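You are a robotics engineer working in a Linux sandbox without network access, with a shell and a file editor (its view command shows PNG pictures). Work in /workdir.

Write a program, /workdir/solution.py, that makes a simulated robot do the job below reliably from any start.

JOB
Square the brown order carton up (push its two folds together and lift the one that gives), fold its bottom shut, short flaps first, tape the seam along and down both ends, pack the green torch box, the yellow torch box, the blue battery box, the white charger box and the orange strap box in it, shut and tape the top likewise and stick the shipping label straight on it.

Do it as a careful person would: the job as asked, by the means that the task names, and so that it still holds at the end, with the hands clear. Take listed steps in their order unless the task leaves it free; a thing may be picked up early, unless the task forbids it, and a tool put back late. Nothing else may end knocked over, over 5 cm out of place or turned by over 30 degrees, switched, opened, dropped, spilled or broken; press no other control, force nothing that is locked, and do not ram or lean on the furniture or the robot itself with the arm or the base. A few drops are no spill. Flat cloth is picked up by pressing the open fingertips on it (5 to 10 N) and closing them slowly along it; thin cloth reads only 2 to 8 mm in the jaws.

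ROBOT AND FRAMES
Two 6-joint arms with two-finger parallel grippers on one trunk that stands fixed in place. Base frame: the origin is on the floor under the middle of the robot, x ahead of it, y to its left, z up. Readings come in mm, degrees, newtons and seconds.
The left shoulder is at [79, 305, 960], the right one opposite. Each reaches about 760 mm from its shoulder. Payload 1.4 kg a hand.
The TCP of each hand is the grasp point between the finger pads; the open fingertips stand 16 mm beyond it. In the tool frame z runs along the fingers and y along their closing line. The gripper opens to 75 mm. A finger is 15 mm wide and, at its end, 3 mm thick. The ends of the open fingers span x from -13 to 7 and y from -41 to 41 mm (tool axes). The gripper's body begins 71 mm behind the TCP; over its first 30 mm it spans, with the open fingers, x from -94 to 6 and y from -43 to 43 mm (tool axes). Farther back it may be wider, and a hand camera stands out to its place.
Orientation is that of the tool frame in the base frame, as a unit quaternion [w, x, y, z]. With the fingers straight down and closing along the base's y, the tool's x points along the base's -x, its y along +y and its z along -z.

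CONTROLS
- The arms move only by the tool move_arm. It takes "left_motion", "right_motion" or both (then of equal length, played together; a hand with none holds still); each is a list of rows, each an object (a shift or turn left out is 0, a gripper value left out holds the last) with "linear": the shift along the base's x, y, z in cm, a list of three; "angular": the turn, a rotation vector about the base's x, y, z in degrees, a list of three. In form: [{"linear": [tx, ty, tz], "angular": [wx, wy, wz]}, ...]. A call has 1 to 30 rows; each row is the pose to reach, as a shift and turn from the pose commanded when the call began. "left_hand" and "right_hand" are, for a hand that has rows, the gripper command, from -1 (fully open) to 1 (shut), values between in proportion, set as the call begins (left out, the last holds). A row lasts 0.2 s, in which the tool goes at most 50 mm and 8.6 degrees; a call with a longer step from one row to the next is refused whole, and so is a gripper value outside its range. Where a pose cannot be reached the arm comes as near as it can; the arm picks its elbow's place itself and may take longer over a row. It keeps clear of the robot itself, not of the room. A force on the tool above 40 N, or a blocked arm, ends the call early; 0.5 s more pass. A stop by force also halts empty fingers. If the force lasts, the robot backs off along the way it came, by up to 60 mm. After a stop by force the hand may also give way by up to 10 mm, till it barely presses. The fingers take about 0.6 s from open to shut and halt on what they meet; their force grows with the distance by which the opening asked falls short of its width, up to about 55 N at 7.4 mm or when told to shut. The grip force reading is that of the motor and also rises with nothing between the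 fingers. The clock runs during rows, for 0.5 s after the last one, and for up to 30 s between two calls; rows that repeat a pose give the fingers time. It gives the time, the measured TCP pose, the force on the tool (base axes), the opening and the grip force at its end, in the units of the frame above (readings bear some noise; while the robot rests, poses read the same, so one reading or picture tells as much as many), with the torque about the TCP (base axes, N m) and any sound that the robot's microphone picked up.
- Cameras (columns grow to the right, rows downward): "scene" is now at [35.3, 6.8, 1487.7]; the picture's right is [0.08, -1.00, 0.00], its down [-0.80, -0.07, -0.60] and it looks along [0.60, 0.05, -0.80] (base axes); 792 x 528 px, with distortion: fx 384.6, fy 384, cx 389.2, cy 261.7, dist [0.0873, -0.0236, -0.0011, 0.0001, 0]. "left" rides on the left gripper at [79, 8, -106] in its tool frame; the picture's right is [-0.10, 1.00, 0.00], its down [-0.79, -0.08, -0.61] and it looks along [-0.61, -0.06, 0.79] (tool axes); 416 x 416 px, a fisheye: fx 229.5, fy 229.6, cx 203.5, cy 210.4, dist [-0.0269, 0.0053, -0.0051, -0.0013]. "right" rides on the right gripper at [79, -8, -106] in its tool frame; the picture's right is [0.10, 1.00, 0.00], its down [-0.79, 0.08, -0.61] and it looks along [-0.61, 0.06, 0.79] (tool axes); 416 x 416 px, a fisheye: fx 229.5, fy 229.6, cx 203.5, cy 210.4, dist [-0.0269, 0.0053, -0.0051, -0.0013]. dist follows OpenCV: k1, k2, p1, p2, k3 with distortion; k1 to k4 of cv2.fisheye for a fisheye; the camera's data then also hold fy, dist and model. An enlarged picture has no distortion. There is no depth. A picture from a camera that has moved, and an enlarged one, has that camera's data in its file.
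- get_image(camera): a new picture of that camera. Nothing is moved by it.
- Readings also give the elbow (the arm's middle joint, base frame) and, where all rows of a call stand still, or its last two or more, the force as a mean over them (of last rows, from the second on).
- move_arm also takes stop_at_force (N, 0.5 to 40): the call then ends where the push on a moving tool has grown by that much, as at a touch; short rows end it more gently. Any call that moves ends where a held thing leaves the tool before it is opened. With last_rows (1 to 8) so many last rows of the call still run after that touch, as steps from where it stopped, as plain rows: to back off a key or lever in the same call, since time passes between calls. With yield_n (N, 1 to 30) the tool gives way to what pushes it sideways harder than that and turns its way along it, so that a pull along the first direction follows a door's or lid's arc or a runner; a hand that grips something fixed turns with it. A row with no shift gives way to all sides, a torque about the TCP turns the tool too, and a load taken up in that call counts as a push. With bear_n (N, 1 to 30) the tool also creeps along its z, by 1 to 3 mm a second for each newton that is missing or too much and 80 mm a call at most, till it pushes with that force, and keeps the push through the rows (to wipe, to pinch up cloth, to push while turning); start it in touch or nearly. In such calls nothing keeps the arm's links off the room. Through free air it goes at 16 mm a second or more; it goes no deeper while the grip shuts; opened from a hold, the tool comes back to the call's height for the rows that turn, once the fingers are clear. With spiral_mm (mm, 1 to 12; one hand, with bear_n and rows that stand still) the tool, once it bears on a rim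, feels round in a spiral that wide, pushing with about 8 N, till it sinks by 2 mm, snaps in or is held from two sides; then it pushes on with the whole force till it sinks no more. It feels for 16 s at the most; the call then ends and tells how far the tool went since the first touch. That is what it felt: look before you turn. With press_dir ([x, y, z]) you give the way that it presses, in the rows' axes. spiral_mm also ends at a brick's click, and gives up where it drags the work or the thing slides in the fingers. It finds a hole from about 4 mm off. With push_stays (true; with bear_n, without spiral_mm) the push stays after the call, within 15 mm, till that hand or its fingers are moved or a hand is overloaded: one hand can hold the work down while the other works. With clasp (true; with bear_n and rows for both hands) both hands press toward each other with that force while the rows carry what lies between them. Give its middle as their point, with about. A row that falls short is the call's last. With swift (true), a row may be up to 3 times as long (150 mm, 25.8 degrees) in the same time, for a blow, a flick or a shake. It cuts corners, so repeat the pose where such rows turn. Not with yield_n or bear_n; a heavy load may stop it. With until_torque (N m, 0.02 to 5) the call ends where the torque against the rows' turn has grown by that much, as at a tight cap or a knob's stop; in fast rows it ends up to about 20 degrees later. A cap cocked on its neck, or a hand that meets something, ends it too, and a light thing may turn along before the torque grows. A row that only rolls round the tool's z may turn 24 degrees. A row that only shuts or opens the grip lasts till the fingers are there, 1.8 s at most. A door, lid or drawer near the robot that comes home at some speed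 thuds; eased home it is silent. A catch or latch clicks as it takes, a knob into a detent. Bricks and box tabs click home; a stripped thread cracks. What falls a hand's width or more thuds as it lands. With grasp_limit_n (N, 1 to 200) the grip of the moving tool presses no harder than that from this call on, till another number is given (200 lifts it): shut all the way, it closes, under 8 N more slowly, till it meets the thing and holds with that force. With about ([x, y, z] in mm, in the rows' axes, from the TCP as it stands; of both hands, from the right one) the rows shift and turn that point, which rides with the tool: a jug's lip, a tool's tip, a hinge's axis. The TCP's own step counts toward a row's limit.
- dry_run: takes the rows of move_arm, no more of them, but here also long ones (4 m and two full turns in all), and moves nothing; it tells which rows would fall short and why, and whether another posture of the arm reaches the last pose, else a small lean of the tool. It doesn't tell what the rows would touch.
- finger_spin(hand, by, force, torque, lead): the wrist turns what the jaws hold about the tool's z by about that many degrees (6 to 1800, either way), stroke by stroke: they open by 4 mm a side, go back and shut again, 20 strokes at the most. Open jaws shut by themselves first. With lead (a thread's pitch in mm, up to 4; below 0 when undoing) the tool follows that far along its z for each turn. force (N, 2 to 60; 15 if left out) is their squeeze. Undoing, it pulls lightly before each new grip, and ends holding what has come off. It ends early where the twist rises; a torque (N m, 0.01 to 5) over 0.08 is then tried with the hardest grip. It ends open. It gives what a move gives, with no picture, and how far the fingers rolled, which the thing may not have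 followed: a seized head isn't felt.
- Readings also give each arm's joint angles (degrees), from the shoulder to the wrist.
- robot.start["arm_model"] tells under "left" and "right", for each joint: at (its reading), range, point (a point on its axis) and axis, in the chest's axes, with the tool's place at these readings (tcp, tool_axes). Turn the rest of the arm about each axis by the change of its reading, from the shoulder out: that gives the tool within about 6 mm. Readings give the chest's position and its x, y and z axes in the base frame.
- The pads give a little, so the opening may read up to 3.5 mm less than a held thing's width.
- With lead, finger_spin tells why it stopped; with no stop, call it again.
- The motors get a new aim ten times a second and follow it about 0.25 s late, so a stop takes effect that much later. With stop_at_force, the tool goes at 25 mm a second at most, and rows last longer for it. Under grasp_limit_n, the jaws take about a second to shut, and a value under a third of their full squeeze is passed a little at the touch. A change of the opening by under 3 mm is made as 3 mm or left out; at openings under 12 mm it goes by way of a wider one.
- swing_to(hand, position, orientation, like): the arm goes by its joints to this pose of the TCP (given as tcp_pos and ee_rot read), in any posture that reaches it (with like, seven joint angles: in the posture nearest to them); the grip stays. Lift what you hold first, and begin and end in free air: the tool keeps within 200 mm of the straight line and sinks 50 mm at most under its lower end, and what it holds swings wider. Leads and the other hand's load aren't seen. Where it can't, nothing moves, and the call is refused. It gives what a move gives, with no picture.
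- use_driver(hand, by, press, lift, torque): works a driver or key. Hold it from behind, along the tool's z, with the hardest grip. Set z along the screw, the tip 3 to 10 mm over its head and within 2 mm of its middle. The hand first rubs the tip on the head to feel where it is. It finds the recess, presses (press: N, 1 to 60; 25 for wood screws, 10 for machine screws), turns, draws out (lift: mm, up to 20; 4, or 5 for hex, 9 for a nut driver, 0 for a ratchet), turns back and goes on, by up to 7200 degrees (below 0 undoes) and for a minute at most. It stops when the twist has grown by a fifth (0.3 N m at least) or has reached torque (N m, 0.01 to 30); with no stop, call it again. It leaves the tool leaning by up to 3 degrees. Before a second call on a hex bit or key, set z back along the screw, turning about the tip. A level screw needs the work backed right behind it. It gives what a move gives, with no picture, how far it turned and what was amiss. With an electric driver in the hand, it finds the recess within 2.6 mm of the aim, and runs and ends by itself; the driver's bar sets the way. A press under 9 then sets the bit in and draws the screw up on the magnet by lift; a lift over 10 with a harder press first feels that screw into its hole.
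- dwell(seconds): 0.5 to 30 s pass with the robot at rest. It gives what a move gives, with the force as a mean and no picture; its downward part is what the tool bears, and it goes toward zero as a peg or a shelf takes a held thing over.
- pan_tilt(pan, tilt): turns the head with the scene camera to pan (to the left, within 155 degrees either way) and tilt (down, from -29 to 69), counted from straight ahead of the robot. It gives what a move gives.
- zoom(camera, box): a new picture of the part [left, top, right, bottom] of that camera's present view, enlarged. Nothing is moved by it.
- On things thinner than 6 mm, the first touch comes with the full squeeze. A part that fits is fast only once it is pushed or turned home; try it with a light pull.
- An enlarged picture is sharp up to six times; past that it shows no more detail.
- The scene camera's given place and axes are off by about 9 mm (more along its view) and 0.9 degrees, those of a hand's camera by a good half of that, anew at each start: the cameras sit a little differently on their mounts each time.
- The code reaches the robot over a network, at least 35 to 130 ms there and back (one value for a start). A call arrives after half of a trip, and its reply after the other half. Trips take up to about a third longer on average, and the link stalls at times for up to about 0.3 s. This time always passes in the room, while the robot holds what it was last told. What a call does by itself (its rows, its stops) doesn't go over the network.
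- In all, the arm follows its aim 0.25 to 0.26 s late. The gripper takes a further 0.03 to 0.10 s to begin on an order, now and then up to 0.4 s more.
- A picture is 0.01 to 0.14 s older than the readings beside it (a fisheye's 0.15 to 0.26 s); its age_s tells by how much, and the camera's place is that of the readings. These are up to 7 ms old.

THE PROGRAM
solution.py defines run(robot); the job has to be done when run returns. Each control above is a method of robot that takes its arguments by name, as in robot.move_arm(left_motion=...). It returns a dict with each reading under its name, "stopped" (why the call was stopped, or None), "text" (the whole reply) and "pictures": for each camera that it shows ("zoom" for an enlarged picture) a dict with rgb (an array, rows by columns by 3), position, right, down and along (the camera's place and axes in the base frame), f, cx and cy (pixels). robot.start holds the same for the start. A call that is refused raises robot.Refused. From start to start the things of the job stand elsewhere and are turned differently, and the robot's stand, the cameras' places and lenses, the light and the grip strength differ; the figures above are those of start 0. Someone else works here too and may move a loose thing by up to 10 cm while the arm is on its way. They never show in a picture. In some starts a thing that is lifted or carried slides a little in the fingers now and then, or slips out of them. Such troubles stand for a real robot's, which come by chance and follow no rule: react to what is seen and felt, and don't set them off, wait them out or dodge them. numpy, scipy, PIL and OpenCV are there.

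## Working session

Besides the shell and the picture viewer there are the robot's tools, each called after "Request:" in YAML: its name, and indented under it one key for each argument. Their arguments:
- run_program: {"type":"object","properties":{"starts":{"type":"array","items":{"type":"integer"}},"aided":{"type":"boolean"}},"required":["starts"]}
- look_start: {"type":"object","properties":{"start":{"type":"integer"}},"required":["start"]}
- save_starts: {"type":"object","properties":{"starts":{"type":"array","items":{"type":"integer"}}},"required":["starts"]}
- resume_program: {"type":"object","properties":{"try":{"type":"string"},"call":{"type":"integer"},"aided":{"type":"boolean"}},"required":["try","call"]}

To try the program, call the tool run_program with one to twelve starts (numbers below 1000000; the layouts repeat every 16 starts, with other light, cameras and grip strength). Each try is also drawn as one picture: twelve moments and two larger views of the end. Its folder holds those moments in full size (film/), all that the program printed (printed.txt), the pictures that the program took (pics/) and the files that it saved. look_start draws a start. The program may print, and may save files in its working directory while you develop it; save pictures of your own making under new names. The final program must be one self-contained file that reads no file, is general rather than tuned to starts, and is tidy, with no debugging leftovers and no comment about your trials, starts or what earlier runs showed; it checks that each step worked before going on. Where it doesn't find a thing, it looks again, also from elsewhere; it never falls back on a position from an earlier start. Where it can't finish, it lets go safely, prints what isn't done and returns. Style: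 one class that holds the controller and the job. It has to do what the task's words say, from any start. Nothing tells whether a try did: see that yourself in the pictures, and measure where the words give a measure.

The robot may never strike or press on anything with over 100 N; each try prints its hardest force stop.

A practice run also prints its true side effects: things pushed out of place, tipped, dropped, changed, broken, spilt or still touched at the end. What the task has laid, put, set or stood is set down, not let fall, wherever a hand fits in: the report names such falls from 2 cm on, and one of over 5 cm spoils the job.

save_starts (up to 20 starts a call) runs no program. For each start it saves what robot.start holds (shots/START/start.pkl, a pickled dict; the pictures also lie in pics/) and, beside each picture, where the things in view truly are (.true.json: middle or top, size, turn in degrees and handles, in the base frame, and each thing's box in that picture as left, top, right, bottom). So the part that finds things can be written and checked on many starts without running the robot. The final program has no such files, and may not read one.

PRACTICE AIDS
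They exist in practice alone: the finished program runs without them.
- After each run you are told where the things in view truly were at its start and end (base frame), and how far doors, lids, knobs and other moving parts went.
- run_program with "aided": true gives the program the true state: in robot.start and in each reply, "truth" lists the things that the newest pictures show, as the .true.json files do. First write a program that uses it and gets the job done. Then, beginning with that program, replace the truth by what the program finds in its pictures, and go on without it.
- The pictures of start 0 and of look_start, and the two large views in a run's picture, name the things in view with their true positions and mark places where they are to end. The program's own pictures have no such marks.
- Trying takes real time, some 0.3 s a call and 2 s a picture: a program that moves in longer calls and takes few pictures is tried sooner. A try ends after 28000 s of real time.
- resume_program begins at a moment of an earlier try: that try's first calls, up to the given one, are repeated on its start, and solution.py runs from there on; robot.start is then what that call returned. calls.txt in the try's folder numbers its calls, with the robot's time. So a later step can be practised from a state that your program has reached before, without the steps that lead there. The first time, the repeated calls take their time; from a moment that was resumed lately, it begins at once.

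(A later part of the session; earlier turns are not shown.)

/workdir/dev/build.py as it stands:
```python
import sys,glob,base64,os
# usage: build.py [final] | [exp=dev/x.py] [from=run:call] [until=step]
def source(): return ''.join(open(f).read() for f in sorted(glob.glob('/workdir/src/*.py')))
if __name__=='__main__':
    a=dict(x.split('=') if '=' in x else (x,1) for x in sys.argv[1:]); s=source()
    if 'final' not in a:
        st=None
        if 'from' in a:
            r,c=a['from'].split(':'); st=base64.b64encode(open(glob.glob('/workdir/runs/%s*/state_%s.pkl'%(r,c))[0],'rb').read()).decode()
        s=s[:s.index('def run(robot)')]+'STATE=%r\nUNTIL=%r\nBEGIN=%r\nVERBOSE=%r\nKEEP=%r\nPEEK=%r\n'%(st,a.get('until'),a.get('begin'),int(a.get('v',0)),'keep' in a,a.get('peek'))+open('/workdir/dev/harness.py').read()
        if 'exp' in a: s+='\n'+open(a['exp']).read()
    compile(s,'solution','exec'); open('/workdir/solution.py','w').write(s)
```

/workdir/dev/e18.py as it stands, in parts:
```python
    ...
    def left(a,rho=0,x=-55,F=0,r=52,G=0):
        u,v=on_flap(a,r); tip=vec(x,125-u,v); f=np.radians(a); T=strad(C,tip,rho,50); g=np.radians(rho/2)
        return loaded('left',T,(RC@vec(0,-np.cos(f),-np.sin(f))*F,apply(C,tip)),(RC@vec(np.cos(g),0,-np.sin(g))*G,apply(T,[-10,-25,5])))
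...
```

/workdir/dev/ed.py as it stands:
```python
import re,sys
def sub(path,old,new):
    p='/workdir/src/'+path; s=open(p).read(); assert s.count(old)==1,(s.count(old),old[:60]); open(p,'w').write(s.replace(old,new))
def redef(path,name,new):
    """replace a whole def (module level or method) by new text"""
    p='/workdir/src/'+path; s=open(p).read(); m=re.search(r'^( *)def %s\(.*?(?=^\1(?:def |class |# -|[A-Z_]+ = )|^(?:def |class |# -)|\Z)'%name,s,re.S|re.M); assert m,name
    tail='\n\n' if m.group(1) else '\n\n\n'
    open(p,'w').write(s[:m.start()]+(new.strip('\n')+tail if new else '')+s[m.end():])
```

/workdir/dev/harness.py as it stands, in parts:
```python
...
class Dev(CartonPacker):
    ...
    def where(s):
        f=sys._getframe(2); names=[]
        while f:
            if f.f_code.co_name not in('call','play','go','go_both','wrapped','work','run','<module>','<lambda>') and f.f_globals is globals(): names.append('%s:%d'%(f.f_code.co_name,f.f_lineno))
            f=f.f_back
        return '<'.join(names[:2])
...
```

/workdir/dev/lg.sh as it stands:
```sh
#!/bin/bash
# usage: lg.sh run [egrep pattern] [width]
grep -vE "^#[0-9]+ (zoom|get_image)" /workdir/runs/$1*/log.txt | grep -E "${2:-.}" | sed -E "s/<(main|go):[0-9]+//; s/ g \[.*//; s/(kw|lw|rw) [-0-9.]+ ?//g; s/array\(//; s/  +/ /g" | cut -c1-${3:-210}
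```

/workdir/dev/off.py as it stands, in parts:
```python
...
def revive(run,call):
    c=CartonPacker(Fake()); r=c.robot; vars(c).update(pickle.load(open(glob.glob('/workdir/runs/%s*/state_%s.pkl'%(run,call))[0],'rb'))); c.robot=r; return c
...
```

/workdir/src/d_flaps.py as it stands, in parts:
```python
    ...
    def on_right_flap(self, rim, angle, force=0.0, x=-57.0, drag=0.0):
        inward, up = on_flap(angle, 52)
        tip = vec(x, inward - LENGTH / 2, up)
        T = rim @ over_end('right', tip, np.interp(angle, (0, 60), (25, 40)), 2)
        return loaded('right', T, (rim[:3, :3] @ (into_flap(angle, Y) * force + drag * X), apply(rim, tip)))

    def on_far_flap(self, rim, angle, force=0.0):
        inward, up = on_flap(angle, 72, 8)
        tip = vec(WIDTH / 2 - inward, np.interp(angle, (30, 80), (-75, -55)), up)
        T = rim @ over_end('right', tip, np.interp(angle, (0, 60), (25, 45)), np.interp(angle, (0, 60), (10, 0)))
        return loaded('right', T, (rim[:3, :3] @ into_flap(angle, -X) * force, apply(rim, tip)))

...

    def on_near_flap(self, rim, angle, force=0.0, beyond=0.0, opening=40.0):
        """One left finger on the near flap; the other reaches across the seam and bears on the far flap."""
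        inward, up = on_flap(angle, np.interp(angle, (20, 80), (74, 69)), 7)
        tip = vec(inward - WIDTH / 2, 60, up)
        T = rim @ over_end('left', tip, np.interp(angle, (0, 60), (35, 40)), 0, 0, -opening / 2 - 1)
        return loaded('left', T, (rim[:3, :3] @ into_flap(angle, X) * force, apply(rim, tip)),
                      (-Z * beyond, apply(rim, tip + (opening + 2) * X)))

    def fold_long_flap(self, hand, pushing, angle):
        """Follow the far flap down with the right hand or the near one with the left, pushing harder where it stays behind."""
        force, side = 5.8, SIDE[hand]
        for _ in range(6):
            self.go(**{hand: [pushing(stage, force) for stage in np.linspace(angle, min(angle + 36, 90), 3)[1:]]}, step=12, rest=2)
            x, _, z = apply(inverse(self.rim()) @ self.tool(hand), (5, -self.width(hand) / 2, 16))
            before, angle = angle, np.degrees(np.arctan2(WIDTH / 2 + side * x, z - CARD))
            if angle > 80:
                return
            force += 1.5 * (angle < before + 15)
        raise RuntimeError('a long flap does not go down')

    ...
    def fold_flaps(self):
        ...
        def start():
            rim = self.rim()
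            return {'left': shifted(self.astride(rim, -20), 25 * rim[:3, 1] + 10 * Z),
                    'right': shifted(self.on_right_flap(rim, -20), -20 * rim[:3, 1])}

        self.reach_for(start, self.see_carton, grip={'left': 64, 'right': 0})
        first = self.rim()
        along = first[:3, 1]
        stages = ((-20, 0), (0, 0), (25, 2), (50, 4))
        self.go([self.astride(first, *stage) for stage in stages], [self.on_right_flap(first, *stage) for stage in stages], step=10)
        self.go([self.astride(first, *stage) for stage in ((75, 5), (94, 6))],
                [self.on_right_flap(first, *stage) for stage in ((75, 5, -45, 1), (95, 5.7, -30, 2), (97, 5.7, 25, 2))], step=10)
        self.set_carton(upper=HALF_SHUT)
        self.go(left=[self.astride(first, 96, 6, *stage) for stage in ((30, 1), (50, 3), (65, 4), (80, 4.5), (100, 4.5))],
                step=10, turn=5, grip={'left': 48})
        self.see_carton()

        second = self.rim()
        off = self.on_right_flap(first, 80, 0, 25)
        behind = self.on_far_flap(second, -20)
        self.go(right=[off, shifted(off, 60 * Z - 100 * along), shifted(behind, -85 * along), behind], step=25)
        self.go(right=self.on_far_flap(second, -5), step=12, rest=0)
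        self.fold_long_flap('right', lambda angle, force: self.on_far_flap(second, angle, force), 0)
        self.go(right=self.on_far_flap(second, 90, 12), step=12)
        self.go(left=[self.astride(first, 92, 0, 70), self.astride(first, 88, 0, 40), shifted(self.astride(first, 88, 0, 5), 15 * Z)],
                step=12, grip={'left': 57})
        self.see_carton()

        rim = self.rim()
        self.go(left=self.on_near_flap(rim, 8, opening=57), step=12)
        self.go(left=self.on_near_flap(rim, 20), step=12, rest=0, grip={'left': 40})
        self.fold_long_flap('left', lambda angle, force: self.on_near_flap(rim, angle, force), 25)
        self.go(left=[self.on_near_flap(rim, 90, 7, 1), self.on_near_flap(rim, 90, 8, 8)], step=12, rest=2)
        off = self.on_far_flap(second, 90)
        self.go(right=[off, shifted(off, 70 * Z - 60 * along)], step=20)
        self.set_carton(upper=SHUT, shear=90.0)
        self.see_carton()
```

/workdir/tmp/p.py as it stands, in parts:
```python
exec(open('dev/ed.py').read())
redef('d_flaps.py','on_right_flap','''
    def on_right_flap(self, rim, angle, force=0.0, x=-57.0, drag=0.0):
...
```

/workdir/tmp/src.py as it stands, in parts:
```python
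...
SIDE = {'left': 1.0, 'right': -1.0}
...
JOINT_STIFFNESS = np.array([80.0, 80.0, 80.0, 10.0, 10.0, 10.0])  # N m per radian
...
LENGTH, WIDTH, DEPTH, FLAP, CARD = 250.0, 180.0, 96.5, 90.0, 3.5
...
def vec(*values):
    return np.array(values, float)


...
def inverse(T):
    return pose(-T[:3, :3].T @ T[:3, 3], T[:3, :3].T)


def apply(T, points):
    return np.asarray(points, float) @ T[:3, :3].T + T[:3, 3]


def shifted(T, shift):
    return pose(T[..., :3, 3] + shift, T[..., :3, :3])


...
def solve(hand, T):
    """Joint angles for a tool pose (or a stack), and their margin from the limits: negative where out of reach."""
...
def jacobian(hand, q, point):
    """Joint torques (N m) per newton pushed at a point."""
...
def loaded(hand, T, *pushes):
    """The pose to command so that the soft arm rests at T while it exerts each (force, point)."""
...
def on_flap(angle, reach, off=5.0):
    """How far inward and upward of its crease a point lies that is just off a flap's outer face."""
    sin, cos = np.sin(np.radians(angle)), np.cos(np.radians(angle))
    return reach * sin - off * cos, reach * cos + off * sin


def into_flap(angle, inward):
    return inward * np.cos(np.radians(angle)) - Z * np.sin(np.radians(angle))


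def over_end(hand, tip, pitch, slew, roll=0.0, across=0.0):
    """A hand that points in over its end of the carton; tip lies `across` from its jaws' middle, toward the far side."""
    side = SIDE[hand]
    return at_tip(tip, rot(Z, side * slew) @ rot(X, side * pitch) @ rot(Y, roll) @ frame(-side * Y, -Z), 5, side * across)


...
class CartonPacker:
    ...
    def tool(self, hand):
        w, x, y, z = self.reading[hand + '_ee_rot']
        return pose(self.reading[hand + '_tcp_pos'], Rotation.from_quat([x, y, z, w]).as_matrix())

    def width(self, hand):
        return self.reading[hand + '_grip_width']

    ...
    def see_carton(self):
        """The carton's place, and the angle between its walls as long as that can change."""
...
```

```bash
cd /workdir && cat > tmp/t8.py <<'E'
exec(open('/workdir/dev/off.py').read())
c=revive('089',344)
def comp(hand,T,pt):
    q,_=solve(hand,T); J=jacobian(hand,q,apply(T,pt)); return 1000*J.T@np.diag(1/JOINT_STIFFNESS)@J   # mm/N
cases=np.array(list(itertools.product((0.3,0.45),(0,0.5),(-16,6),(-5,5))))
def run(hand,cmds,pt,b0):
    rim=c.rim(); s=SIDE[hand]; tau,mu,ex,ez=cases.T; beta=np.full(len(cases),float(b0)); r=None; lo=np.full(len(cases),99.); hi=lo*0; P=[];Ks=[]; trace=[]
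    for T,T0 in cmds:
        C=rim[:3,:3].T@comp(hand,T0,pt)@rim[:3,:3]; p=apply(inverse(rim)@T,pt); P.append(vec(WIDTH/2+s*p[0],p[2])); Ks.append(np.linalg.inv(C[np.ix_((0,2),(0,2))]*np.array([[1,s],[s,1]])))
    for i in range(len(P)-1):
      for u in np.linspace(0,1,9)[1:]:
        p=P[i]+u*(P[i+1]-P[i])+np.c_[ex,ez]; K=Ks[i]+u*(Ks[i+1]-Ks[i])
        for it in range(40):
            b=np.radians(beta); n=np.c_[np.cos(b),-np.sin(b)]; t=np.c_[np.sin(b),np.cos(b)]
            free=(p*n).sum(1)+6<0
            r=(p*t).sum(1) if r is None else np.where(free,(p*t).sum(1),r)
            F=(p-(r[:,None]*t-6*n))@K; N=(F*n).sum(1).clip(0)*~free; Tt=(F*t).sum(1)
            beta=(beta+(12*(N*r/1000-tau*((beta+3)/12).clip(0,1))).clip(0,1)).clip(-9,90); r=r+~free*np.sign(Tt)*(2*(abs(Tt)-mu*N)).clip(0,2)
        lo=np.where(free,lo,np.minimum(lo,r)); hi=np.where(free,hi,np.maximum(hi,r))
      trace.append('%d-%d'%(beta.min(),beta.max()))
    return 'beta',trace,'r %d..%d'%(lo.min(),hi.max()),'end r %d..%d'%(r.min(),r.max())
def far(a,f,h=0,r=72):
    rim=c.rim(); inward, up = on_flap(a, r, 8)
    tip = vec(WIDTH / 2 - inward, np.interp(a, (30, 80), (-75, -55)), up)
    T = rim @ over_end('right', tip, np.interp(a, (0, 60), (25, 45)), np.interp(a, (0, 60), (10, 0)))
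    return loaded('right', T, (rim[:3, :3] @ (into_flap(a, -X) * f-h*X), apply(rim, tip))),T
def near(a,f,h=0,r=72,opening=40):
    rim=c.rim(); inward, up = on_flap(a, r, 7)
    tip = vec(inward - WIDTH / 2, 60, up)
    T = rim @ over_end('left', tip, np.interp(a, (0, 60), (35, 40)), 0, 0, -opening / 2 - 1)
    return loaded('left', T, (rim[:3, :3] @ (into_flap(a, X) * f+h*X), apply(rim, tip))),T
print('old',run('right',[far(*s) for s in [(-20,0),(0,0),(25,2.5),(45,4.3),(70,4.3),(90,13)]],(5,0,16),0))
print('oldnear',run('left',[near(*s) for s in [(8,0),(15,0),(30,2,0,73),(50,5.5,0,71),(70,6,0,70),(85,6.3,0,69),(90,8,0,69)]],(5,-21,16),22))
for f,h,r in itertools.product((6,7.5,9),(0,1.5),(62,70)):
    print(f,h,r,run('right',[far(*s,r) for s in [(-20,0,0),(-5,0,0),(15,f,h),(40,f,h),(60,f,h),(78,f,h/2),(90,10,0)]],(5,0,16),0),
      run('left',[near(*s,r) for s in [(8,0,0),(20,0,0),(30,f,h),(45,f,h),(60,f,h),(78,f,h/2),(90,10,0)]],(5,-21,16),22))
E
python3 tmp/t8.py
```

```text
old ('beta', ['0-0', '3-19', '7-51', '7-76', '7-90'], 'r -17..92', 'end r -17..88')
oldnear ('beta', ['22-22', '22-24', '22-60', '22-79', '22-90', '22-90'], 'r -33..83', 'end r -33..78')
6 0 62 ('beta', ['0-0', '4-27', '6-57', '6-76', '6-90', '6-90'], 'r -14..81', 'end r -14..75') ('beta', ['22-22', '22-44', '22-57', '22-70', '22-86', '22-90'], 'r -41..79', 'end r -41..68')
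6 0 70 ('beta', ['0-0', '5-28', '8-57', '8-76', '8-90', '8-90'], 'r -9..89', 'end r -9..83') ('beta', ['22-22', '22-44', '22-57', '22-70', '22-87', '22-90'], 'r -41..88', 'end r -41..76')
6 1.5 62 ('beta', ['0-0', '6-36', '8-65', '8-81', '8-90', '8-90'], 'r -13..93', 'end r -13..79') ('beta', ['22-22', '22-50', '22-61', '22-72', '22-86', '22-90'], 'r -41..92', 'end r -41..76')
6 1.5 70 ('beta', ['0-0', '7-36', '25-64', '27-80', '27-90', '27-90'], 'r 0..101', 'end r 0..89') ('beta', ['22-22', '22-49', '22-60', '22-72', '22-87', '22-90'], 'r -41..100', 'end r -41..86')
7.5 0 62 ('beta', ['0-0', '6-37', '7-67', '7-83', '7-90', '7-90'], 'r -13..90', 'end r -13..75') ('beta', ['22-22', '22-50', '22-62', '22-74', '22-90', '22-90'], 'r -41..87', 'end r -41..70')
7.5 0 70 ('beta', ['0-0', '7-37', '22-66', '22-82', '22-90', '22-90'], 'r -1..98', 'end r -1..84') ('beta', ['22-22', '22-49', '22-61', '22-74', '22-90', '22-90'], 'r -41..95', 'end r -41..81')
7.5 1.5 62 ('beta', ['0-0', '7-46', '24-72', '29-86', '29-90', '29-90'], 'r -2..103', 'end r -2..89') ('beta', ['22-22', '22-54', '22-65', '22-76', '22-90', '22-90'], 'r -41..100', 'end r -41..82')
7.5 1.5 70 ('beta', ['0-0', '10-44', '34-70', '53-84', '61-90', '61-90'], 'r 29..110', 'end r 29..99') ('beta', ['22-22', '25-53', '39-64', '50-75', '52-90', '52-90'], 'r -4..107', 'end r -4..88')
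9 0 62 ('beta', ['0-0', '7-47', '19-75', '19-88', '19-90', '19-90'], 'r -7..101', 'end r -7..86') ('beta', ['22-22', '22-55', '22-66', '22-78', '22-90', '22-90'], 'r -41..96', 'end r -41..80')
9 0 70 ('beta', ['0-0', '10-45', '35-73', '57-87', '59-90', '59-90'], 'r 28..107', 'end r 28..95') ('beta', ['22-22', '22-53', '23-65', '23-77', '23-90', '23-90'], 'r -40..103', 'end r -40..87')
9 1.5 62 ('beta', ['0-0', '11-54', '33-78', '51-90', '72-90', '72-90'], 'r 33..113', 'end r 33..101') ('beta', ['22-22', '26-57', '42-68', '48-79', '49-90', '49-90'], 'r -13..108', 'end r -13..90')
9 1.5 70 ('beta', ['0-0', '18-51', '41-75', '59-88', '78-90', '90-90'], 'r 56..120', 'end r 56..109') ('beta', ['22-22', '30-56', '44-67', '58-78', '64-90', '65-90'], 'r 16..114', 'end r 16..98')
```

```bash
cd /workdir && cat > tmp/t8b.py <<'E'
src=open('/workdir/tmp/t8.py').read(); exec(src[:src.index("print('old'")])
class Sim:
    def __init__(s,hand,case,pt,b0): s.hand=hand; s.tau,s.mu,s.ex,s.ez,s.jf=case; s.pt=pt; s.beta=b0; s.r=None; s.p=None; s.lo=99; s.hi=0; s.s=SIDE[hand]; s.Fmax=0
    def flat(s,T): p=apply(inverse(c.rim())@T,s.pt); return vec(WIDTH/2+s.s*p[0],p[2])
    def go(s,T,T0,off):
        rim=c.rim(); C=rim[:3,:3].T@comp(s.hand,T0,s.pt)@rim[:3,:3]; K=np.linalg.inv(C[np.ix_((0,2),(0,2))]*np.array([[1,s.s],[s.s,1]])); e=vec(s.ex,s.ez)
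        goal=s.flat(T)+off+e-(s.jf,0); s.p=goal if s.p is None else s.p; p0=s.p
        for u in np.linspace(0,1,7)[1:]:
            p=p0+u*(goal-p0)
            for it in range(60):
                b=np.radians(s.beta); n=vec(np.cos(b),-np.sin(b)); t=vec(np.sin(b),np.cos(b))
                if p@n+6<0 or s.r is None: s.r=p@t; tip=p
                if p@n+6<0: break
                tip=s.r*t-6*n; F=K@(p-tip); N=max(0,F@n); Tt=F@t
                s.beta=min(90,s.beta+np.clip(12*(N*s.r/1000-s.tau*np.clip((s.beta+3)/12,0,1)),0,1)); s.r+=np.sign(Tt)*np.clip(2*(abs(Tt)-s.mu*N),0,2)
            else: s.lo=min(s.lo,s.r); s.hi=max(s.hi,s.r); s.Fmax=max(s.Fmax,N)
        s.p=goal; return tip-e
for R,F,step,gain,tol in ((70,5.8,15,1,10),(68,5.8,18,1,10),(68,6.5,18,1,8),(66,6.2,15,1,8),(68,6.5,22,1,8),(68,6.5,15,0.8,8)):
  for hand,fn,pt,b0,a0 in (('right',far,(5,0,16),0,-5),('left',near,(5,-21,16),22,18)):
    res=[]
    for case in itertools.product((0.3,0.45),(0,0.5),(-8,6),(-5,5),(0,8)):
        s=Sim(hand,case,pt,b0); s.go(*fn(a0-12,0,0,R),0); off=vec(0,0); a=a0+step; n=0
        while n<14:
            n+=1; T,T0=fn(a,F,0,R); miss=s.flat(T0)-s.go(T,T0,off); off=off+gain*miss
            if np.linalg.norm(miss)<tol:
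                if a>=80: break
                a=min(82,a+step)
        b1=s.beta; s.go(*fn(90,11,0,R),off*(1,0)); res.append((n,b1,s.beta,s.lo,s.hi,s.r))
    res=np.array(res); print(R,F,step,gain,hand,'n b1 b lo hi r  min',res.min(0),'max',res.max(0),'mean n',res[:,0].mean())
E
python3 tmp/t8b.py
```

```text
70 5.8 15 1 right n b1 b lo hi r  min [ 6.  54.8 82.9 35.9 63.4 35.9] max [14.  90.  90.  68.9 95.1 92.5] mean n 8.03125
70 5.8 15 1 left n b1 b lo hi r  min [ 5.  73.9 90.  41.4 60.4 58.7] max [ 14.   86.4  90.   74.1 105.8  77.6] mean n 6.78125
68 5.8 18 1 right n b1 b lo hi r  min [ 5.  70.9 79.3 35.4 60.7 35.4] max [14.  90.  90.  66.9 99.3 91.5] mean n 7.375
68 5.8 18 1 left n b1 b lo hi r  min [ 4.  72.  90.  39.9 57.4 54.7] max [ 12.   87.2  90.   71.9 109.   79.6] mean n 5.96875
68 6.5 18 1 right n b1 b lo hi r  min [ 5.  50.4 50.4 13.5 62.3 13.5] max [ 14.   90.   90.   65.7 100.6  88.5] mean n 10.25
68 6.5 18 1 left n b1 b lo hi r  min [ 4.  49.8 90.  37.5 56.6 51.6] max [ 14.   87.5  90.   72.  103.4  78. ] mean n 8.0625
66 6.2 15 1 right n b1 b lo hi r  min [ 6.  46.4 46.4 19.9 60.4 19.9] max [ 14.   90.   90.   65.1 100.3  85.4] mean n 10.0625
66 6.2 15 1 left n b1 b lo hi r  min [ 5.  71.6 90.  38.5 57.  52.8] max [ 14.   87.2  90.   70.4 106.4  71.6] mean n 8.21875
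68 6.5 22 1 right n b1 b lo hi r  min [ 4.  60.8 60.8  7.3 60.2  7.3] max [ 14.   90.   90.   66.1 102.6  84.3] mean n 9.53125
68 6.5 22 1 left n b1 b lo hi r  min [ 3.  72.7 90.  32.4 54.9 54.9] max [ 14.   89.9  90.   71.4 107.   72.7] mean n 6.21875
68 6.5 15 0.8 right n b1 b lo hi r  min [ 6.  69.9 89.1 39.5 61.2 39.5] max [ 14.   90.   90.   67.1 100.2  83.6] mean n 10.0625
68 6.5 15 0.8 left n b1 b lo hi r  min [ 5.  57.  90.  38.3 58.7 56.6] max [14.  86.8 90.  72.4 95.2 76.2] mean n 8.53125
```

```bash
cd /workdir && cat > tmp/t8c.py <<'E'
src=open('/workdir/tmp/t8b.py').read(); exec(src[:src.index("for R,F,step")])
def trial(R,F,lead,hb,dF,gr):
  out=[]
  for hand,fn,pt,b0,a0 in (('right',far,(5,0,16),0,0),('left',near,(5,-21,16),22,22)):
    res=[]
    for case in itertools.product((0.31,0.44),(0,0.5),(-6,6),(-4,4),(5,)):
        s=Sim(hand,case,pt,b0); s.go(*fn(a0-15,0,0,R),0); a=a0; n=0; h=hb; rr=R
        while n<9 and a<66:
            n+=1; T,T0=fn(min(a+lead,85),F,h,rr); tip=s.go(T,T0,0); before,a=a,np.degrees(np.arctan2(tip[0],tip[1]))+5
            h+=dF*np.clip((before+lead-a)/10,-1,1)+gr*(R-np.hypot(*tip))*np.sin(np.radians(a))
        b1=s.beta; s.go(*fn(90,11,0,68),0); res.append((n,b1,s.beta,s.lo,s.hi,s.r))
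    res=np.array(res); out.append('%s n%.1f b%d r%d..%d end%d..%d ok%d'%(hand[0],res[:,0].mean(),res[:,1].min(),res[:,3].min(),res[:,4].max(),res[:,5].min(),res[:,5].max(),((res[:,2]>88)&(res[:,4]<91)&(res[:,5]>45)).sum()))
  print(R,F,lead,hb,dF,gr,*out)
for R,F,lead,hb,dF,gr in itertools.product((68,73),(5.6,),(18,28),(0.7,),(0,0.8),(0,0.06)): trial(R,F,lead,hb,dF,gr)
E
python3 tmp/t8c.py
```

```text
68 5.6 18 0.7 0 0 r n6.0 b16 r-2..86 end-2..76 ok13 l n4.2 b22 r-44..82 end-44..69 ok14
68 5.6 18 0.7 0 0.06 r n6.0 b34 r6..84 end6..76 ok14 l n3.9 b61 r22..82 end22..69 ok15
68 5.6 18 0.7 0.8 0 r n4.8 b61 r54..85 end54..76 ok16 l n3.6 b66 r48..82 end51..70 ok16
68 5.6 18 0.7 0.8 0.06 r n4.8 b62 r39..83 end39..76 ok15 l n3.5 b67 r49..82 end51..71 ok16
68 5.6 28 0.7 0 0 r n4.6 b22 r-2..87 end-2..76 ok14 l n3.2 b22 r-44..80 end-44..67 ok14
68 5.6 28 0.7 0 0.06 r n4.4 b70 r43..86 end52..76 ok16 l n2.8 b69 r35..83 end51..67 ok16
68 5.6 28 0.7 0.8 0 r n3.5 b66 r44..84 end52..76 ok16 l n2.7 b70 r36..83 end51..67 ok16
68 5.6 28 0.7 0.8 0.06 r n3.4 b67 r50..91 end52..91 ok15 l n2.6 b70 r37..90 end51..67 ok16
73 5.6 18 0.7 0 0 r n5.4 b36 r6..89 end6..77 ok14 l n3.9 b22 r-44..88 end-44..74 ok14
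73 5.6 18 0.7 0 0.06 r n5.1 b60 r59..87 end59..78 ok16 l n3.3 b65 r50..88 end51..74 ok16
73 5.6 18 0.7 0.8 0 r n4.6 b68 r59..85 end59..76 ok16 l n3.2 b65 r51..88 end51..74 ok16
73 5.6 18 0.7 0.8 0.06 r n4.3 b62 r59..85 end59..76 ok16 l n3.4 b70 r51..88 end51..75 ok16
73 5.6 28 0.7 0 0 r n4.0 b34 r4..89 end4..76 ok14 l n3.0 b22 r-44..86 end-44..72 ok14
73 5.6 28 0.7 0 0.06 r n3.4 b63 r47..89 end57..78 ok16 l n2.4 b62 r38..86 end51..72 ok16
73 5.6 28 0.7 0.8 0 r n3.2 b61 r36..86 end36..76 ok15 l n2.4 b62 r39..86 end51..72 ok16
73 5.6 28 0.7 0.8 0.06 r n3.2 b63 r57..87 end57..87 ok16 l n2.2 b63 r40..86 end51..72 ok16
```

```bash
cd /workdir && python3 - <<'E'
import sys; sys.path.insert(0,'dev')
from ed import *
f='d_flaps.py'
redef(f,'on_far_flap','''
    def on_far_flap(self, rim, angle, force=0.0, shove=0.0):
        inward, up = on_flap(angle, np.interp(angle, (70, 90), (72, 68)), 8)
        tip = vec(WIDTH / 2 - inward, np.interp(angle, (30, 80), (-75, -55)), up)
        T = rim @ over_end('right', tip, np.interp(angle, (0, 60), (25, 45)), np.interp(angle, (0, 60), (10, 0)))
        return loaded('right', T, (rim[:3, :3] @ (into_flap(angle, -X) * force - shove * X), apply(rim, tip)))
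''')
redef(f,'on_near_flap','''
    def on_near_flap(self, rim, angle, force=0.0, shove=0.0, beyond=0.0, opening=40.0):
        """One left finger on the near flap; the other reaches across the seam and bears on the far flap."""
        inward, up = on_flap(angle, np.interp(angle, (60, 85), (72, 69)), 7)
        tip = vec(inward - WIDTH / 2, 60, up)
        T = rim @ over_end('left', tip, np.interp(angle, (0, 60), (35, 40)), 0, 0, -opening / 2 - 1)
        return loaded('left', T, (rim[:3, :3] @ (into_flap(angle, X) * force + shove * X), apply(rim, tip)),
                      (-Z * beyond, apply(rim, tip + (opening + 2) * X)))
''')
redef(f,'fold_long_flap','''
    def fold_long_flap(self, hand, rim, angle):
        """Follow the far flap down with the right hand, or the near one with the left.

        A finger that runs ahead of the flap slides to the crease, so each push starts from the angle reached.
        """
        def push(*stage):
            self.go(**{hand: (self.on_near_flap if hand == 'left' else self.on_far_flap)(rim, *stage)}, step=14, rest=2)
            x, _, z = apply(inverse(rim) @ self.tool(hand), (5, -self.width(hand) / 2, 16))
            return np.degrees(np.arctan2(WIDTH / 2 + SIDE[hand] * x, z)) + 5

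        shove = 0.7
        for _ in range(8):
            wanted = angle + 19
            angle = push(wanted, 5.6, shove)
            if angle > 66 and push(90, 11) > 80:
                return
            shove += np.clip(0.08 * (wanted - angle), -0.8, 0.8)
        raise RuntimeError('a long flap does not go down')
''')
sub(f,"""        self.fold_long_flap('right', lambda angle, force: self.on_far_flap(second, angle, force), 0)
        self.go(right=self.on_far_flap(second, 90, 12), step=12)
""","""        self.fold_long_flap('right', second, 0)
""")
sub(f,"""        self.fold_long_flap('left', lambda angle, force: self.on_near_flap(rim, angle, force), 25)
        self.go(left=[self.on_near_flap(rim, 90, 7, 1), self.on_near_flap(rim, 90, 8, 8)], step=12, rest=2)
""","""        self.fold_long_flap('left', rim, 25)
        self.go(left=self.on_near_flap(rim, 90, 8, beyond=8), step=12, rest=2)
""")
sub(f,"((-20, 0), (0, 0), (25, 2), (50, 4))","((-20, 0), (0, 0), (22, 4), (50, 5))")
sub(f,"((75, 5), (94, 6))","((75, 5.5), (94, 6))")
sub(f,"((75, 5, -45, 1),","((75, 5.4, -45, 1),")
sub(f,"self.go(right=[off, shifted(off, 60 * Z - 100 * along), shifted(behind, -85 * along), behind], step=25)\n        self.go(right=self.on_far_flap(second, -5), step=12, rest=0)",
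"self.go(right=[off, shifted(off, 60 * Z - 100 * along), shifted(behind, -85 * along), behind, self.on_far_flap(second, -8)], step=25)")
E
sed -i 's/if any(w.startswith(k+\x27:\x27) for k in/if any(w.startswith(k+\x27:\x27) or k==\x27fold_long_flap\x27 and k in w for k in/' dev/harness.py; python3 dev/build.py from=087:337 peek=roll,push keep
```

```text
(no output)
```

Request:
resume_program:
  try: "087_start9"
  call: 337
  aided: true

```text
start 9: the program ran to its end; ended at 661 s after 24 calls; force stops 0; side effects: od carton back top is still touched; od carton front top is still touched; od carton left top is still touched; picture: runs/090_start9/film.png
truly, at the start (base frame, mm): brown order carton middle [399.0, 126.0, 742.0], turned -87.0 degrees; green torch box middle [551.0, 375.0, 776.0], turned -128.0 degrees; brown order carton inside top [357.0, 124.0, 833.0], turned -87.0 degrees; yellow torch box middle [480.0, 431.0, 776.0], turned -128.0 degrees; blue battery box middle [450.0, 521.0, 759.0], turned -128.0 degrees; white charger box middle [385.0, 440.0, 765.0], turned -128.0 degrees; orange strap box middle [363.0, 524.0, 760.0], turned -128.0 degrees; shipping label middle [488.0, -412.0, 823.0], turned -83.0 degrees; brown order carton back bottom flap middle [314.0, -58.0, 752.0], turned to 0.0 degrees (shut 90.0, open 0.0); brown order carton front bottom flap middle [305.0, 122.0, 742.0], turned to 0.0 degrees (shut 90.0, open 0.0); brown order carton back wall middle [407.0, -54.0, 752.0], turned to 178.0 degrees (shut 90.0, open 0.0); brown order carton left bottom flap middle [308.0, 157.0, 749.0], turned to 0.0 degrees (shut 90.0, open 0.0); order board middle [457.0, 449.0, 744.0], turned -128.0 degrees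; brown order carton left wall middle [397.0, 161.0, 749.0], turned to 2.0 degrees (shut 90.0, open 0.0); brown order carton back top flap middle [501.0, -49.0, 752.0], turned to 0.0 degrees (shut 90.0, open 0.0); brown order carton left top flap middle [487.0, 165.0, 749.0], turned to 0.0 degrees (shut 90.0, open 0.0)
truly, at the end (base frame, mm): brown order carton middle [527.0, -1.0, 790.0], turned -92.0 degrees; green torch box middle [496.0, -21.0, 775.0], turned 88.0 degrees; brown order carton inside top [435.0, 3.0, 748.0], turned -92.0 degrees; yellow torch box middle [373.0, -3.0, 775.0], turned 87.0 degrees; blue battery box middle [433.0, -48.0, 758.0], turned 86.0 degrees; white charger box middle [439.0, 43.0, 764.0], turned 87.0 degrees; orange strap box middle [434.0, -51.0, 781.0], turned 89.0 degrees; shipping label middle [488.0, -412.0, 823.0], turned -83.0 degrees; brown order carton left top flap middle [439.0, 84.0, 836.0], turned to 87.7 degrees (shut 90.0, open 0.0); brown order carton back top flap middle [382.0, 4.0, 863.0], turned to 57.1 degrees (shut 90.0, open 0.0); brown order carton right top flap middle [431.0, -78.0, 836.0], turned to 88.2 degrees (shut 90.0, open 0.0); brown order carton front top flap middle [497.0, 1.0, 873.0], turned to 40.5 degrees (shut 90.0, open 0.0); brown order carton left wall middle [441.0, 129.0, 790.0], turned to 89.6 degrees (shut 90.0, open 0.0); brown order carton back wall middle [343.0, 6.0, 790.0], turned to 90.4 degrees (shut 90.0, open 0.0); brown order carton right wall middle [430.0, -124.0, 790.0], turned to 89.6 degrees (shut 90.0, open 0.0); brown order carton left bottom flap middle [439.0, 84.0, 745.0], turned to 89.7 degrees (shut 90.0, open 0.0)
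truly, parts that move: brown order carton back bottom flap turns from 90 (shut) to 0 (open) degrees: 0 at the start, 0 to 90 on the way, 90 at the end; brown order carton front bottom flap turns from 90 (shut) to 0 (open) degrees: 0 at the start, 0 to 90 on the way, 90 at the end; brown order carton back wall turns from 90 (shut) to 0 (open) degrees: 178 at the start, 90.4 to 178 on the way, 90.4 at the end; brown order carton left bottom flap turns from 90 (shut) to 0 (open) degrees: 0 at the start, 0 to 89.7 on the way, 89.7 at the end; brown order carton left wall turns from 90 (shut) to 0 (open) degrees: 2 at the start, 2 to 89.6 on the way, 89.6 at the end; brown order carton back top flap turns from 90 (shut) to 0 (open) degrees: 0 at the start, -1.6 to 57.1 on the way, 57.1 at the end; brown order carton left top flap turns from 90 (shut) to 0 (open) degrees: 0 at the start, 0 to 87.7 on the way, 87.7 at the end; brown order carton front top flap turns from 90 (shut) to 0 (open) degrees: -3.2 at the start, -3.2 to 40.5 on the way, 40.5 at the end
#361 FAILED RuntimeError('a long flap does not go down') fold_long_flap:1199<fold_flaps:1240<go:1672<work:1591<main:1685<run:1690
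#361 END step 12 t=660 cpu=2
```

```bash
cd /workdir; dev/lg.sh 090 "see_|peek|STEP|!|FAIL|END|fold_long" | sed -E "s/(fbf|kbf|lbf|rbf) [-0-9.]+ ?//g; s/<fold_long_flap:[0-9]+//"
```

```text
#337 STEP 12 fold the top shut t=626
#340 see_carton [445.9 2.7 1.4] 90.0 ('err', [ 3.4, -0.3, 0. ]), 0.3, 89.6)
#344 see_carton [446.4 2.3 1.1] 90.0 ('err', [ 3.9, -0.7, 0. ]), -0.0, 89.6)
#346 push:1188 r p [513. -92.8 908.7] lag [-33. 14. -5.4] F [ 4.4 -3. 1.2] w 0.0 q [ 12 38 80 39 36 -57]
#347 peek push:1188 (([527.0, -1.0, 790.0], -92.0, 90), 'ktf 57.1 ftf 16.9 ltf 87.7 rtf 88.1 ') 12
#348 push:1188 r p [500.3 -89.6 901.4] lag [-45.8 9.2 -18.7] F [ 5.8 -1.8 2.8] w 0.0 q [ 15 37 80 44 47 -64]
#349 peek push:1188 (([527.0, -1.0, 790.0], -92.0, 90), 'ktf 57.1 ftf 24.9 ltf 87.7 rtf 88.1 ') 12
#350 push:1188 r p [500.2 -82.3 896.5] lag [-55.7 5.1 -27.8] F [ 1.4 -3.2 4.4] w 0.0 q [ 18 36 80 43 51 -66]
#351 peek push:1188 (([527.0, -1.0, 790.0], -92.0, 90), 'ktf 57.1 ftf 26.3 ltf 87.7 rtf 88.1 ') 12
#352 push:1188 r p [499.8 -80.8 894.7] lag [-62.2 4.3 -30. ] F [ 5.8 -2.2 5.1] w 0.0 q [ 18 36 81 42 51 -66]
#353 peek push:1188 (([527.0, -1.0, 790.0], -92.0, 90), 'ktf 57.1 ftf 27.3 ltf 87.7 rtf 88.1 ') 12
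#354 push:1188 r p [497.6 -80.3 893.6] lag [-66.1 4.1 -31.2] F [ 7. -1.9 5.3] w 0.0 q [ 18 36 81 42 51 -66]
#355 peek push:1188 (([527.0, -1.0, 790.0], -92.0, 90), 'ktf 57.1 ftf 30.3 ltf 87.7 rtf 88.1 ') 12
#356 push:1188 r p [493. -79.9 890.3] lag [-67.7 4.3 -31.5] F [ 7. -4.4 6.2] w 0.0 q [ 18 36 82 42 51 -66]
#357 peek push:1188 (([527.0, -1.0, 790.0], -92.0, 90), 'ktf 57.1 ftf 37.2 ltf 87.7 rtf 88.1 ') 12
#358 push:1188 r p [491.3 -77.9 887.2] lag [-71.6 3.7 -36.3] F [ 6.6 -3.7 7. ] w 0.0 q [ 18 36 84 40 51 -65]
#359 peek push:1188 (([527.0, -1.0, 790.0], -92.0, 90), 'ktf 57.1 ftf 40.4 ltf 87.7 rtf 88.2 ') 12
#360 push:1188 r p [491.4 -76.5 886.5] lag [-76.9 3.1 -40.5] F [ 6.8 -4.1 8.4] w 0.0 q [ 19 35 84 39 51 -65]
#361 peek push:1188 (([527.0, -1.0, 790.0], -92.0, 90), 'ktf 57.1 ftf 40.5 ltf 87.7 rtf 88.2 ') 12
#361 FAILED RuntimeError('a long flap does not go down') fold_long_flap:1199<fold_flaps:1240<work:1591<main:1685<run:1690
#361 END step 12 t=660 cpu=2
```

```bash
cd /workdir && python3 - <<'E'
import sys; sys.path.insert(0,'dev')
from ed import *
f='d_flaps.py'
sub(f,"np.interp(angle, (30, 80), (-75, -55))","np.interp(angle, (0, 60), (-50, -40))")
redef(f,'fold_long_flap','''
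    def fold_long_flap(self, hand, angle):
        """Follow the far flap down with the right hand, or the near one with the left.

        A finger that runs ahead of the flap slides to the crease, so each push starts from the angle reached.
        """
        def push(*stage):
            self.go(**{hand: (self.on_near_flap if hand == 'left' else self.on_far_flap)(self.rim(), *stage)}, step=14, rest=2)
            self.see_carton()
            x, _, z = apply(inverse(self.rim()) @ self.tool(hand), (5, -self.width(hand) / 2, 16))
            return np.degrees(np.arctan2(WIDTH / 2 + SIDE[hand] * x, z)) + 4

        shove = 1.0
        for _ in range(9):
            wanted = angle + 19
            angle = push(wanted, 5.6, shove)
            if angle > 66 and push(90, 11) > 80:
                return
            shove += np.clip(0.1 * (wanted - angle), -0.8, 1.0)
        raise RuntimeError('a long flap does not go down')
''')
sub(f,"self.fold_long_flap('right', second, 0)","self.fold_long_flap('right', 0)")
sub(f,"self.fold_long_flap('left', rim, 25)","self.fold_long_flap('left', 25)")
sub(f,"""grip={'left': 57})
        self.see_carton()

        rim = self.rim()
        self.go(left=self.on_near_flap(rim, 8, opening=57), step=12)
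        self.go(left=self.on_near_flap(rim, 20), step=12, rest=0, grip={'left': 40})
""","""grip={'left': 57})
        self.go(left=self.on_near_flap(self.rim(), 8, opening=57), step=12, rest=0)
        self.go(left=self.on_near_flap(self.rim(), 20), step=12, rest=0, grip={'left': 40})
""")
sub(f,"self.on_near_flap(rim, 90, 8, beyond=8)","self.on_near_flap(self.rim(), 90, 8, beyond=8)")
sub(f,"off = self.on_far_flap(second, 90)","off = self.on_far_flap(self.rim(), 90)")
sub(f,"""        second = self.rim()
        off = self.on_right_flap(first, 80, 0, 25)
        behind = self.on_far_flap(second, -20)
""","""        off = self.on_right_flap(first, 80, 0, 25)
        behind = self.on_far_flap(self.rim(), -20)
""")
sub(f,"shifted(behind, -85 * along), behind, self.on_far_flap(second, -8)], step=25)","shifted(behind, -110 * along), behind], step=25)")
E
sed -n '/def fold_flaps/,$p' src/d_flaps.py; cat tmp/t5.py; python3 tmp/t5.py 9 2; python3 dev/build.py from=087:337 peek=roll keep
```

```text
    def fold_flaps(self):
        """Fold the short flaps, then the long ones. The left hand stays on them and holds them flat."""
        def start():
            rim = self.rim()
            return {'left': shifted(self.astride(rim, -20), 25 * rim[:3, 1] + 10 * Z),
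                    'right': shifted(self.on_right_flap(rim, -20), -20 * rim[:3, 1])}

        self.reach_for(start, self.see_carton, grip={'left': 64, 'right': 0})
        first = self.rim()
        along = first[:3, 1]
        stages = ((-20, 0), (0, 0), (22, 4), (50, 5))
        self.go([self.astride(first, *stage) for stage in stages], [self.on_right_flap(first, *stage) for stage in stages], step=10)
        self.go([self.astride(first, *stage) for stage in ((75, 5.5), (94, 6))],
                [self.on_right_flap(first, *stage) for stage in ((75, 5.4, -45, 1), (95, 5.7, -30, 2), (97, 5.7, 25, 2))], step=10)
        self.set_carton(upper=HALF_SHUT)
        self.go(left=[self.astride(first, 96, 6, *stage) for stage in ((30, 1), (50, 3), (65, 4), (80, 4.5), (100, 4.5))],
                step=10, turn=5, grip={'left': 48})
        self.see_carton()

        off = self.on_right_flap(first, 80, 0, 25)
        behind = self.on_far_flap(self.rim(), -20)
        self.go(right=[off, shifted(off, 60 * Z - 100 * along), shifted(behind, -110 * along), behind], step=25)
        self.fold_long_flap('right', 0)
        self.go(left=[self.astride(first, 92, 0, 70), self.astride(first, 88, 0, 40), shifted(self.astride(first, 88, 0, 5), 15 * Z)],
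                step=12, grip={'left': 57})
        self.go(left=self.on_near_flap(self.rim(), 8, opening=57), step=12, rest=0)
        self.go(left=self.on_near_flap(self.rim(), 20), step=12, rest=0, grip={'left': 40})
        self.fold_long_flap('left', 25)
        self.go(left=self.on_near_flap(self.rim(), 90, 8, beyond=8), step=12, rest=2)
        off = self.on_far_flap(self.rim(), 90)
        self.go(right=[off, shifted(off, 70 * Z - 60 * along)], step=20)
        self.set_carton(upper=SHUT, shear=90.0)
        self.see_carton()

exec(open('dev/layouts.py').read())
_p=CartonPacker.plan_far_end
def pf(c,top):
    t=time.time(); a,T=_p(c,top); c.info=(a,apply(inverse(top),apply(T,(0,0,16)))[:2],T[:3,2].round(2)*100,'%.1fs'%(time.time()-t)); return a,T
CartonPacker.plan_far_end=pf
def one(s):
    out=[]
    for lower in (OPEN,SHUT):
        c=Ideal(s); c.set_gun(c.ready_place()); c.lying=False; c.shear=90.; c.lower=lower; c.set_carton(c.work_place()); c.info=()
        if lower==SHUT:
            for k in GOODS: del c.solids[k]
        attempt(c,c.fold_flaps); r=c.report(); c.skip=('gun','tools board'); gun_step(c,c.tape_seam)
        out.append(' '.join(map(str,(s,c.place,*c.info,r,'|',c.report(10)))))
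    return '\n'.join(out)
from multiprocessing import Pool
for o in Pool(2).imap(one,[int(a) for a in sys.argv[1:]] or range(16)): print(o,flush=True)
9 [425.   0.   2.] [61.  10.4 -2.6] [-48.7   3.7] [ 58.  -9. -81.] 2.4s  | take_gun:1273: feeder=8; tape_seam:1377: ik=0; travel:1281: feeder=9; lay_gun:1282: feeder=4
9 [450.   0.   2.] [61.6 14.8 -3. ] [-49.2  12.5] [ 56. -11. -82.] 2.3s  | take_gun:1273: feeder=8; tape_seam:1374: ik=4; tape_seam:1377: ik=0; travel:1281: feeder=10; lay_gun:1282: feeder=4
2 [425.   42.7   5.4] [59.5 16.  -2.4] [-58.2   3.5] [ 62.  -1. -78.] 2.4s  | take_gun:1273: feeder=9; tape_seam:1377: ik=0; lay_gun:1282: feeder=5
2 [450.   42.7   5.4] [58.3 20.1  1. ] [-71.3  15.3] [ 53.   0. -85.] 2.3s  | take_gun:1273: feeder=9; tape_seam:1377: ik=0; lay_gun:1282: feeder=6
```

Request:
resume_program:
  try: "087_start9"
  call: 337
  aided: true

```text
start 9: the program ran to its end; ended at 661 s after 23 calls; force stops 0; side effects: od carton back top is still touched; od carton front top is still touched; picture: runs/091_start9/film.png
truly, at the start (base frame, mm): brown order carton middle [399.0, 126.0, 742.0], turned -87.0 degrees; green torch box middle [551.0, 375.0, 776.0], turned -128.0 degrees; brown order carton inside top [357.0, 124.0, 833.0], turned -87.0 degrees; yellow torch box middle [480.0, 431.0, 776.0], turned -128.0 degrees; blue battery box middle [450.0, 521.0, 759.0], turned -128.0 degrees; white charger box middle [385.0, 440.0, 765.0], turned -128.0 degrees; orange strap box middle [363.0, 524.0, 760.0], turned -128.0 degrees; shipping label middle [488.0, -412.0, 823.0], turned -83.0 degrees; brown order carton back bottom flap middle [314.0, -58.0, 752.0], turned to 0.0 degrees (shut 90.0, open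 0.0); brown order carton front bottom flap middle [305.0, 122.0, 742.0], turned to 0.0 degrees (shut 90.0, open 0.0); brown order carton back wall middle [407.0, -54.0, 752.0], turned to 178.0 degrees (shut 90.0, open 0.0); brown order carton left bottom flap middle [308.0, 157.0, 749.0], turned to 0.0 degrees (shut 90.0, open 0.0); order board middle [457.0, 449.0, 744.0], turned -128.0 degrees; brown order carton left wall middle [397.0, 161.0, 749.0], turned to 2.0 degrees (shut 90.0, open 0.0); brown order carton back top flap middle [501.0, -49.0, 752.0], turned to 0.0 degrees (shut 90.0, open 0.0); brown order carton left top flap middle [487.0, 165.0, 749.0], turned to 0.0 degrees (shut 90.0, open 0.0)
truly, at the end (base frame, mm): brown order carton middle [533.0, 4.0, 790.0], turned -90.0 degrees; green torch box middle [503.0, -18.0, 775.0], turned 90.0 degrees; brown order carton inside top [441.0, 3.0, 748.0], turned -90.0 degrees; yellow torch box middle [379.0, -6.0, 775.0], turned 90.0 degrees; blue battery box middle [442.0, -48.0, 758.0], turned 89.0 degrees; white charger box middle [443.0, 43.0, 764.0], turned 89.0 degrees; orange strap box middle [442.0, -51.0, 781.0], turned 91.0 degrees; shipping label middle [488.0, -412.0, 823.0], turned -83.0 degrees; brown order carton left top flap middle [441.0, 84.0, 836.0], turned to 87.1 degrees (shut 90.0, open 0.0); brown order carton front top flap middle [516.0, 4.0, 881.0], turned to 21.5 degrees (shut 90.0, open 0.0); brown order carton back top flap middle [385.0, 2.0, 867.0], turned to 50.1 degrees (shut 90.0, open 0.0); brown order carton right top flap middle [441.0, -79.0, 836.0], turned to 87.7 degrees (shut 90.0, open 0.0); brown order carton left wall middle [441.0, 130.0, 790.0], turned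 to 89.6 degrees (shut 90.0, open 0.0); brown order carton back wall middle [349.0, 2.0, 790.0], turned to 90.4 degrees (shut 90.0, open 0.0); brown order carton left bottom flap middle [441.0, 84.0, 745.0], turned to 89.7 degrees (shut 90.0, open 0.0); brown order carton back bottom flap middle [395.0, 2.0, 742.0], turned to 90.0 degrees (shut 90.0, open 0.0)
truly, parts that move: brown order carton back bottom flap turns from 90 (shut) to 0 (open) degrees: 0 at the start, 0 to 90 on the way, 90 at the end; brown order carton front bottom flap turns from 90 (shut) to 0 (open) degrees: 0 at the start, 0 to 90 on the way, 90 at the end; brown order carton back wall turns from 90 (shut) to 0 (open) degrees: 178 at the start, 90.4 to 178 on the way, 90.4 at the end; brown order carton left bottom flap turns from 90 (shut) to 0 (open) degrees: 0 at the start, 0 to 89.7 on the way, 89.7 at the end; brown order carton left wall turns from 90 (shut) to 0 (open) degrees: 2 at the start, 2 to 89.6 on the way, 89.6 at the end; brown order carton back top flap turns from 90 (shut) to 0 (open) degrees: 0 at the start, -1.6 to 55.9 on the way, 50.1 at the end; brown order carton left top flap turns from 90 (shut) to 0 (open) degrees: 0 at the start, 0 to 87.6 on the way, 87.1 at the end; brown order carton front top flap turns from 90 (shut) to 0 (open) degrees: -3.2 at the start, -3.2 to 30.7 on the way, 21.5 at the end
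#360 ! push:1188<fold_long_flap:1196 ['stopped in row 3 (right hand): the arm was blocked; the commanded pose is now the measured one']
#360 FAILED RuntimeError('stopped in row 3 (right hand): the arm was blocked; the commanded pose is now the measured one') play:612<play:1629<go:630<push:1188<fold_long_flap:1196<fold_flaps:1240
#360 END step 12 t=661 cpu=3
```

```bash
cd /workdir; grep -E "see_|peek|STEP|!|FAIL|END|fold_long|zoom.*locate" runs/091_start9/log.txt | sed -E "s/(fbf|kbf|lbf|rbf|kw|lw|rw) [-0-9.]+ ?//g; s/<fold_long_flap:[0-9]+//; s/ g \[.*//; s/close_up:[0-9]+<locate:[0-9]+//; s/  +/ /g" | grep -v "see_carton \[" | cut -c1-200
```

```text
#337 STEP 12 fold the top shut t=626
#340 zoom (([534.0, 5.0, 790.0], -89.0, 90), 'ktf -1.6 ltf 0 rtf -0 ')
#344 zoom (([534.0, 5.0, 790.0], -89.0, 90), 'ktf 55.8 ftf -3.2 ltf 87.6 rtf 88.4 ')
#346 push:1188 r p [508.2 -58.4 909.3] lag [-31.9 7.8 -7.6] F [ 4.4 -1.3 1.3] w 0.0 q [ 16 39 80 34 37 -52]
#347 zoom (([534.0, 5.0, 790.0], -89.0, 90), 'ktf 55.7 ftf 27.4 ltf 87.6 rtf 88.1 ')
#348 push:1188 r p [502. -55.5 907.2] lag [-52.2 0.3 -28.4] F [ 5.8 -0.4 3.7] w 0.0 q [ 19 37 79 40 47 -60]
#349 zoom (([534.0, 5.0, 790.0], -89.0, 90), 'ktf 55.7 ftf 30.3 ltf 87.6 rtf 88.1 ')
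#350 push:1188 r p [501.6 -54.3 906.1] lag [-62.3 -1.2 -33.6] F [ 5.7 -2. 5.3] w 0.0 q [ 20 37 78 40 48 -61]
#351 zoom (([534.0, 5.0, 790.0], -89.0, 90), 'ktf 55.7 ftf 30.4 ltf 87.6 rtf 88.1 ')
#352 push:1188 r p [501.2 -54.1 906.2] lag [-69.7 -1.1 -35.1] F [ 7.5 -1.5 6.8] w 0.0 q [ 20 37 78 41 49 -61]
#353 zoom (([534.0, 5.0, 790.0], -89.0, 90), 'ktf 55.7 ftf 30.4 ltf 87.6 rtf 88.1 ')
#354 push:1188 r p [500.8 -54.1 906.1] lag [-76.7 -1.4 -35.8] F [ 7.1 -2. 4.6] w 0.0 q [ 20 37 78 41 49 -62]
#355 zoom (([534.0, 5.0, 790.0], -89.0, 90), 'ktf 55.7 ftf 30.5 ltf 87.6 rtf 88.1 ')
#356 push:1188 r p [500.3 -53.9 906. ] lag [-83.6 -1.6 -36.4] F [ 9.1 -3.2 5.8] w 0.0 q [ 20 37 78 41 49 -62]
#357 zoom (([534.0, 5.0, 790.0], -89.0, 90), 'ktf 55.7 ftf 30.5 ltf 87.6 rtf 88.1 ')
#358 push:1188 r p [499.5 -53.8 906.1] lag [-90.4 -1.7 -37.1] F [ 9.8 -2.1 6.8] w 0.0 q [ 20 37 78 41 49 -62]
#359 zoom (([534.0, 5.0, 790.0], -89.0, 90), 'ktf 55.8 ftf 30.7 ltf 87.6 rtf 88.1 ')
#360 ! push:1188 ['stopped in row 3 (right hand): the arm was blocked; the commanded pose is now the measured one']
#360 FAILED RuntimeError('stopped in row 3 (right hand): the arm was blocked; the commanded pose is now the measured one') play:612<play:1629<go:630<push:1188<fold_flaps:1240
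#360 END step 12 t=661 cpu=3
```

```bash
cd /workdir && python3 - <<'E'
import glob
fs=sorted(glob.glob('/workdir/runs/091*/pics/*.png')); print([f.split('/')[-1][:3] for f in fs])
import cv2,numpy as np
cv2.imwrite('/workdir/tmp/s.png',cv2.resize(cv2.imread(fs[-1])[60:360,200:700],None,fx=3,fy=3,interpolation=cv2.INTER_CUBIC))
E
```

```text
['392', '395', '399', '402', '404', '406', '408', '410', '412', '415']
```

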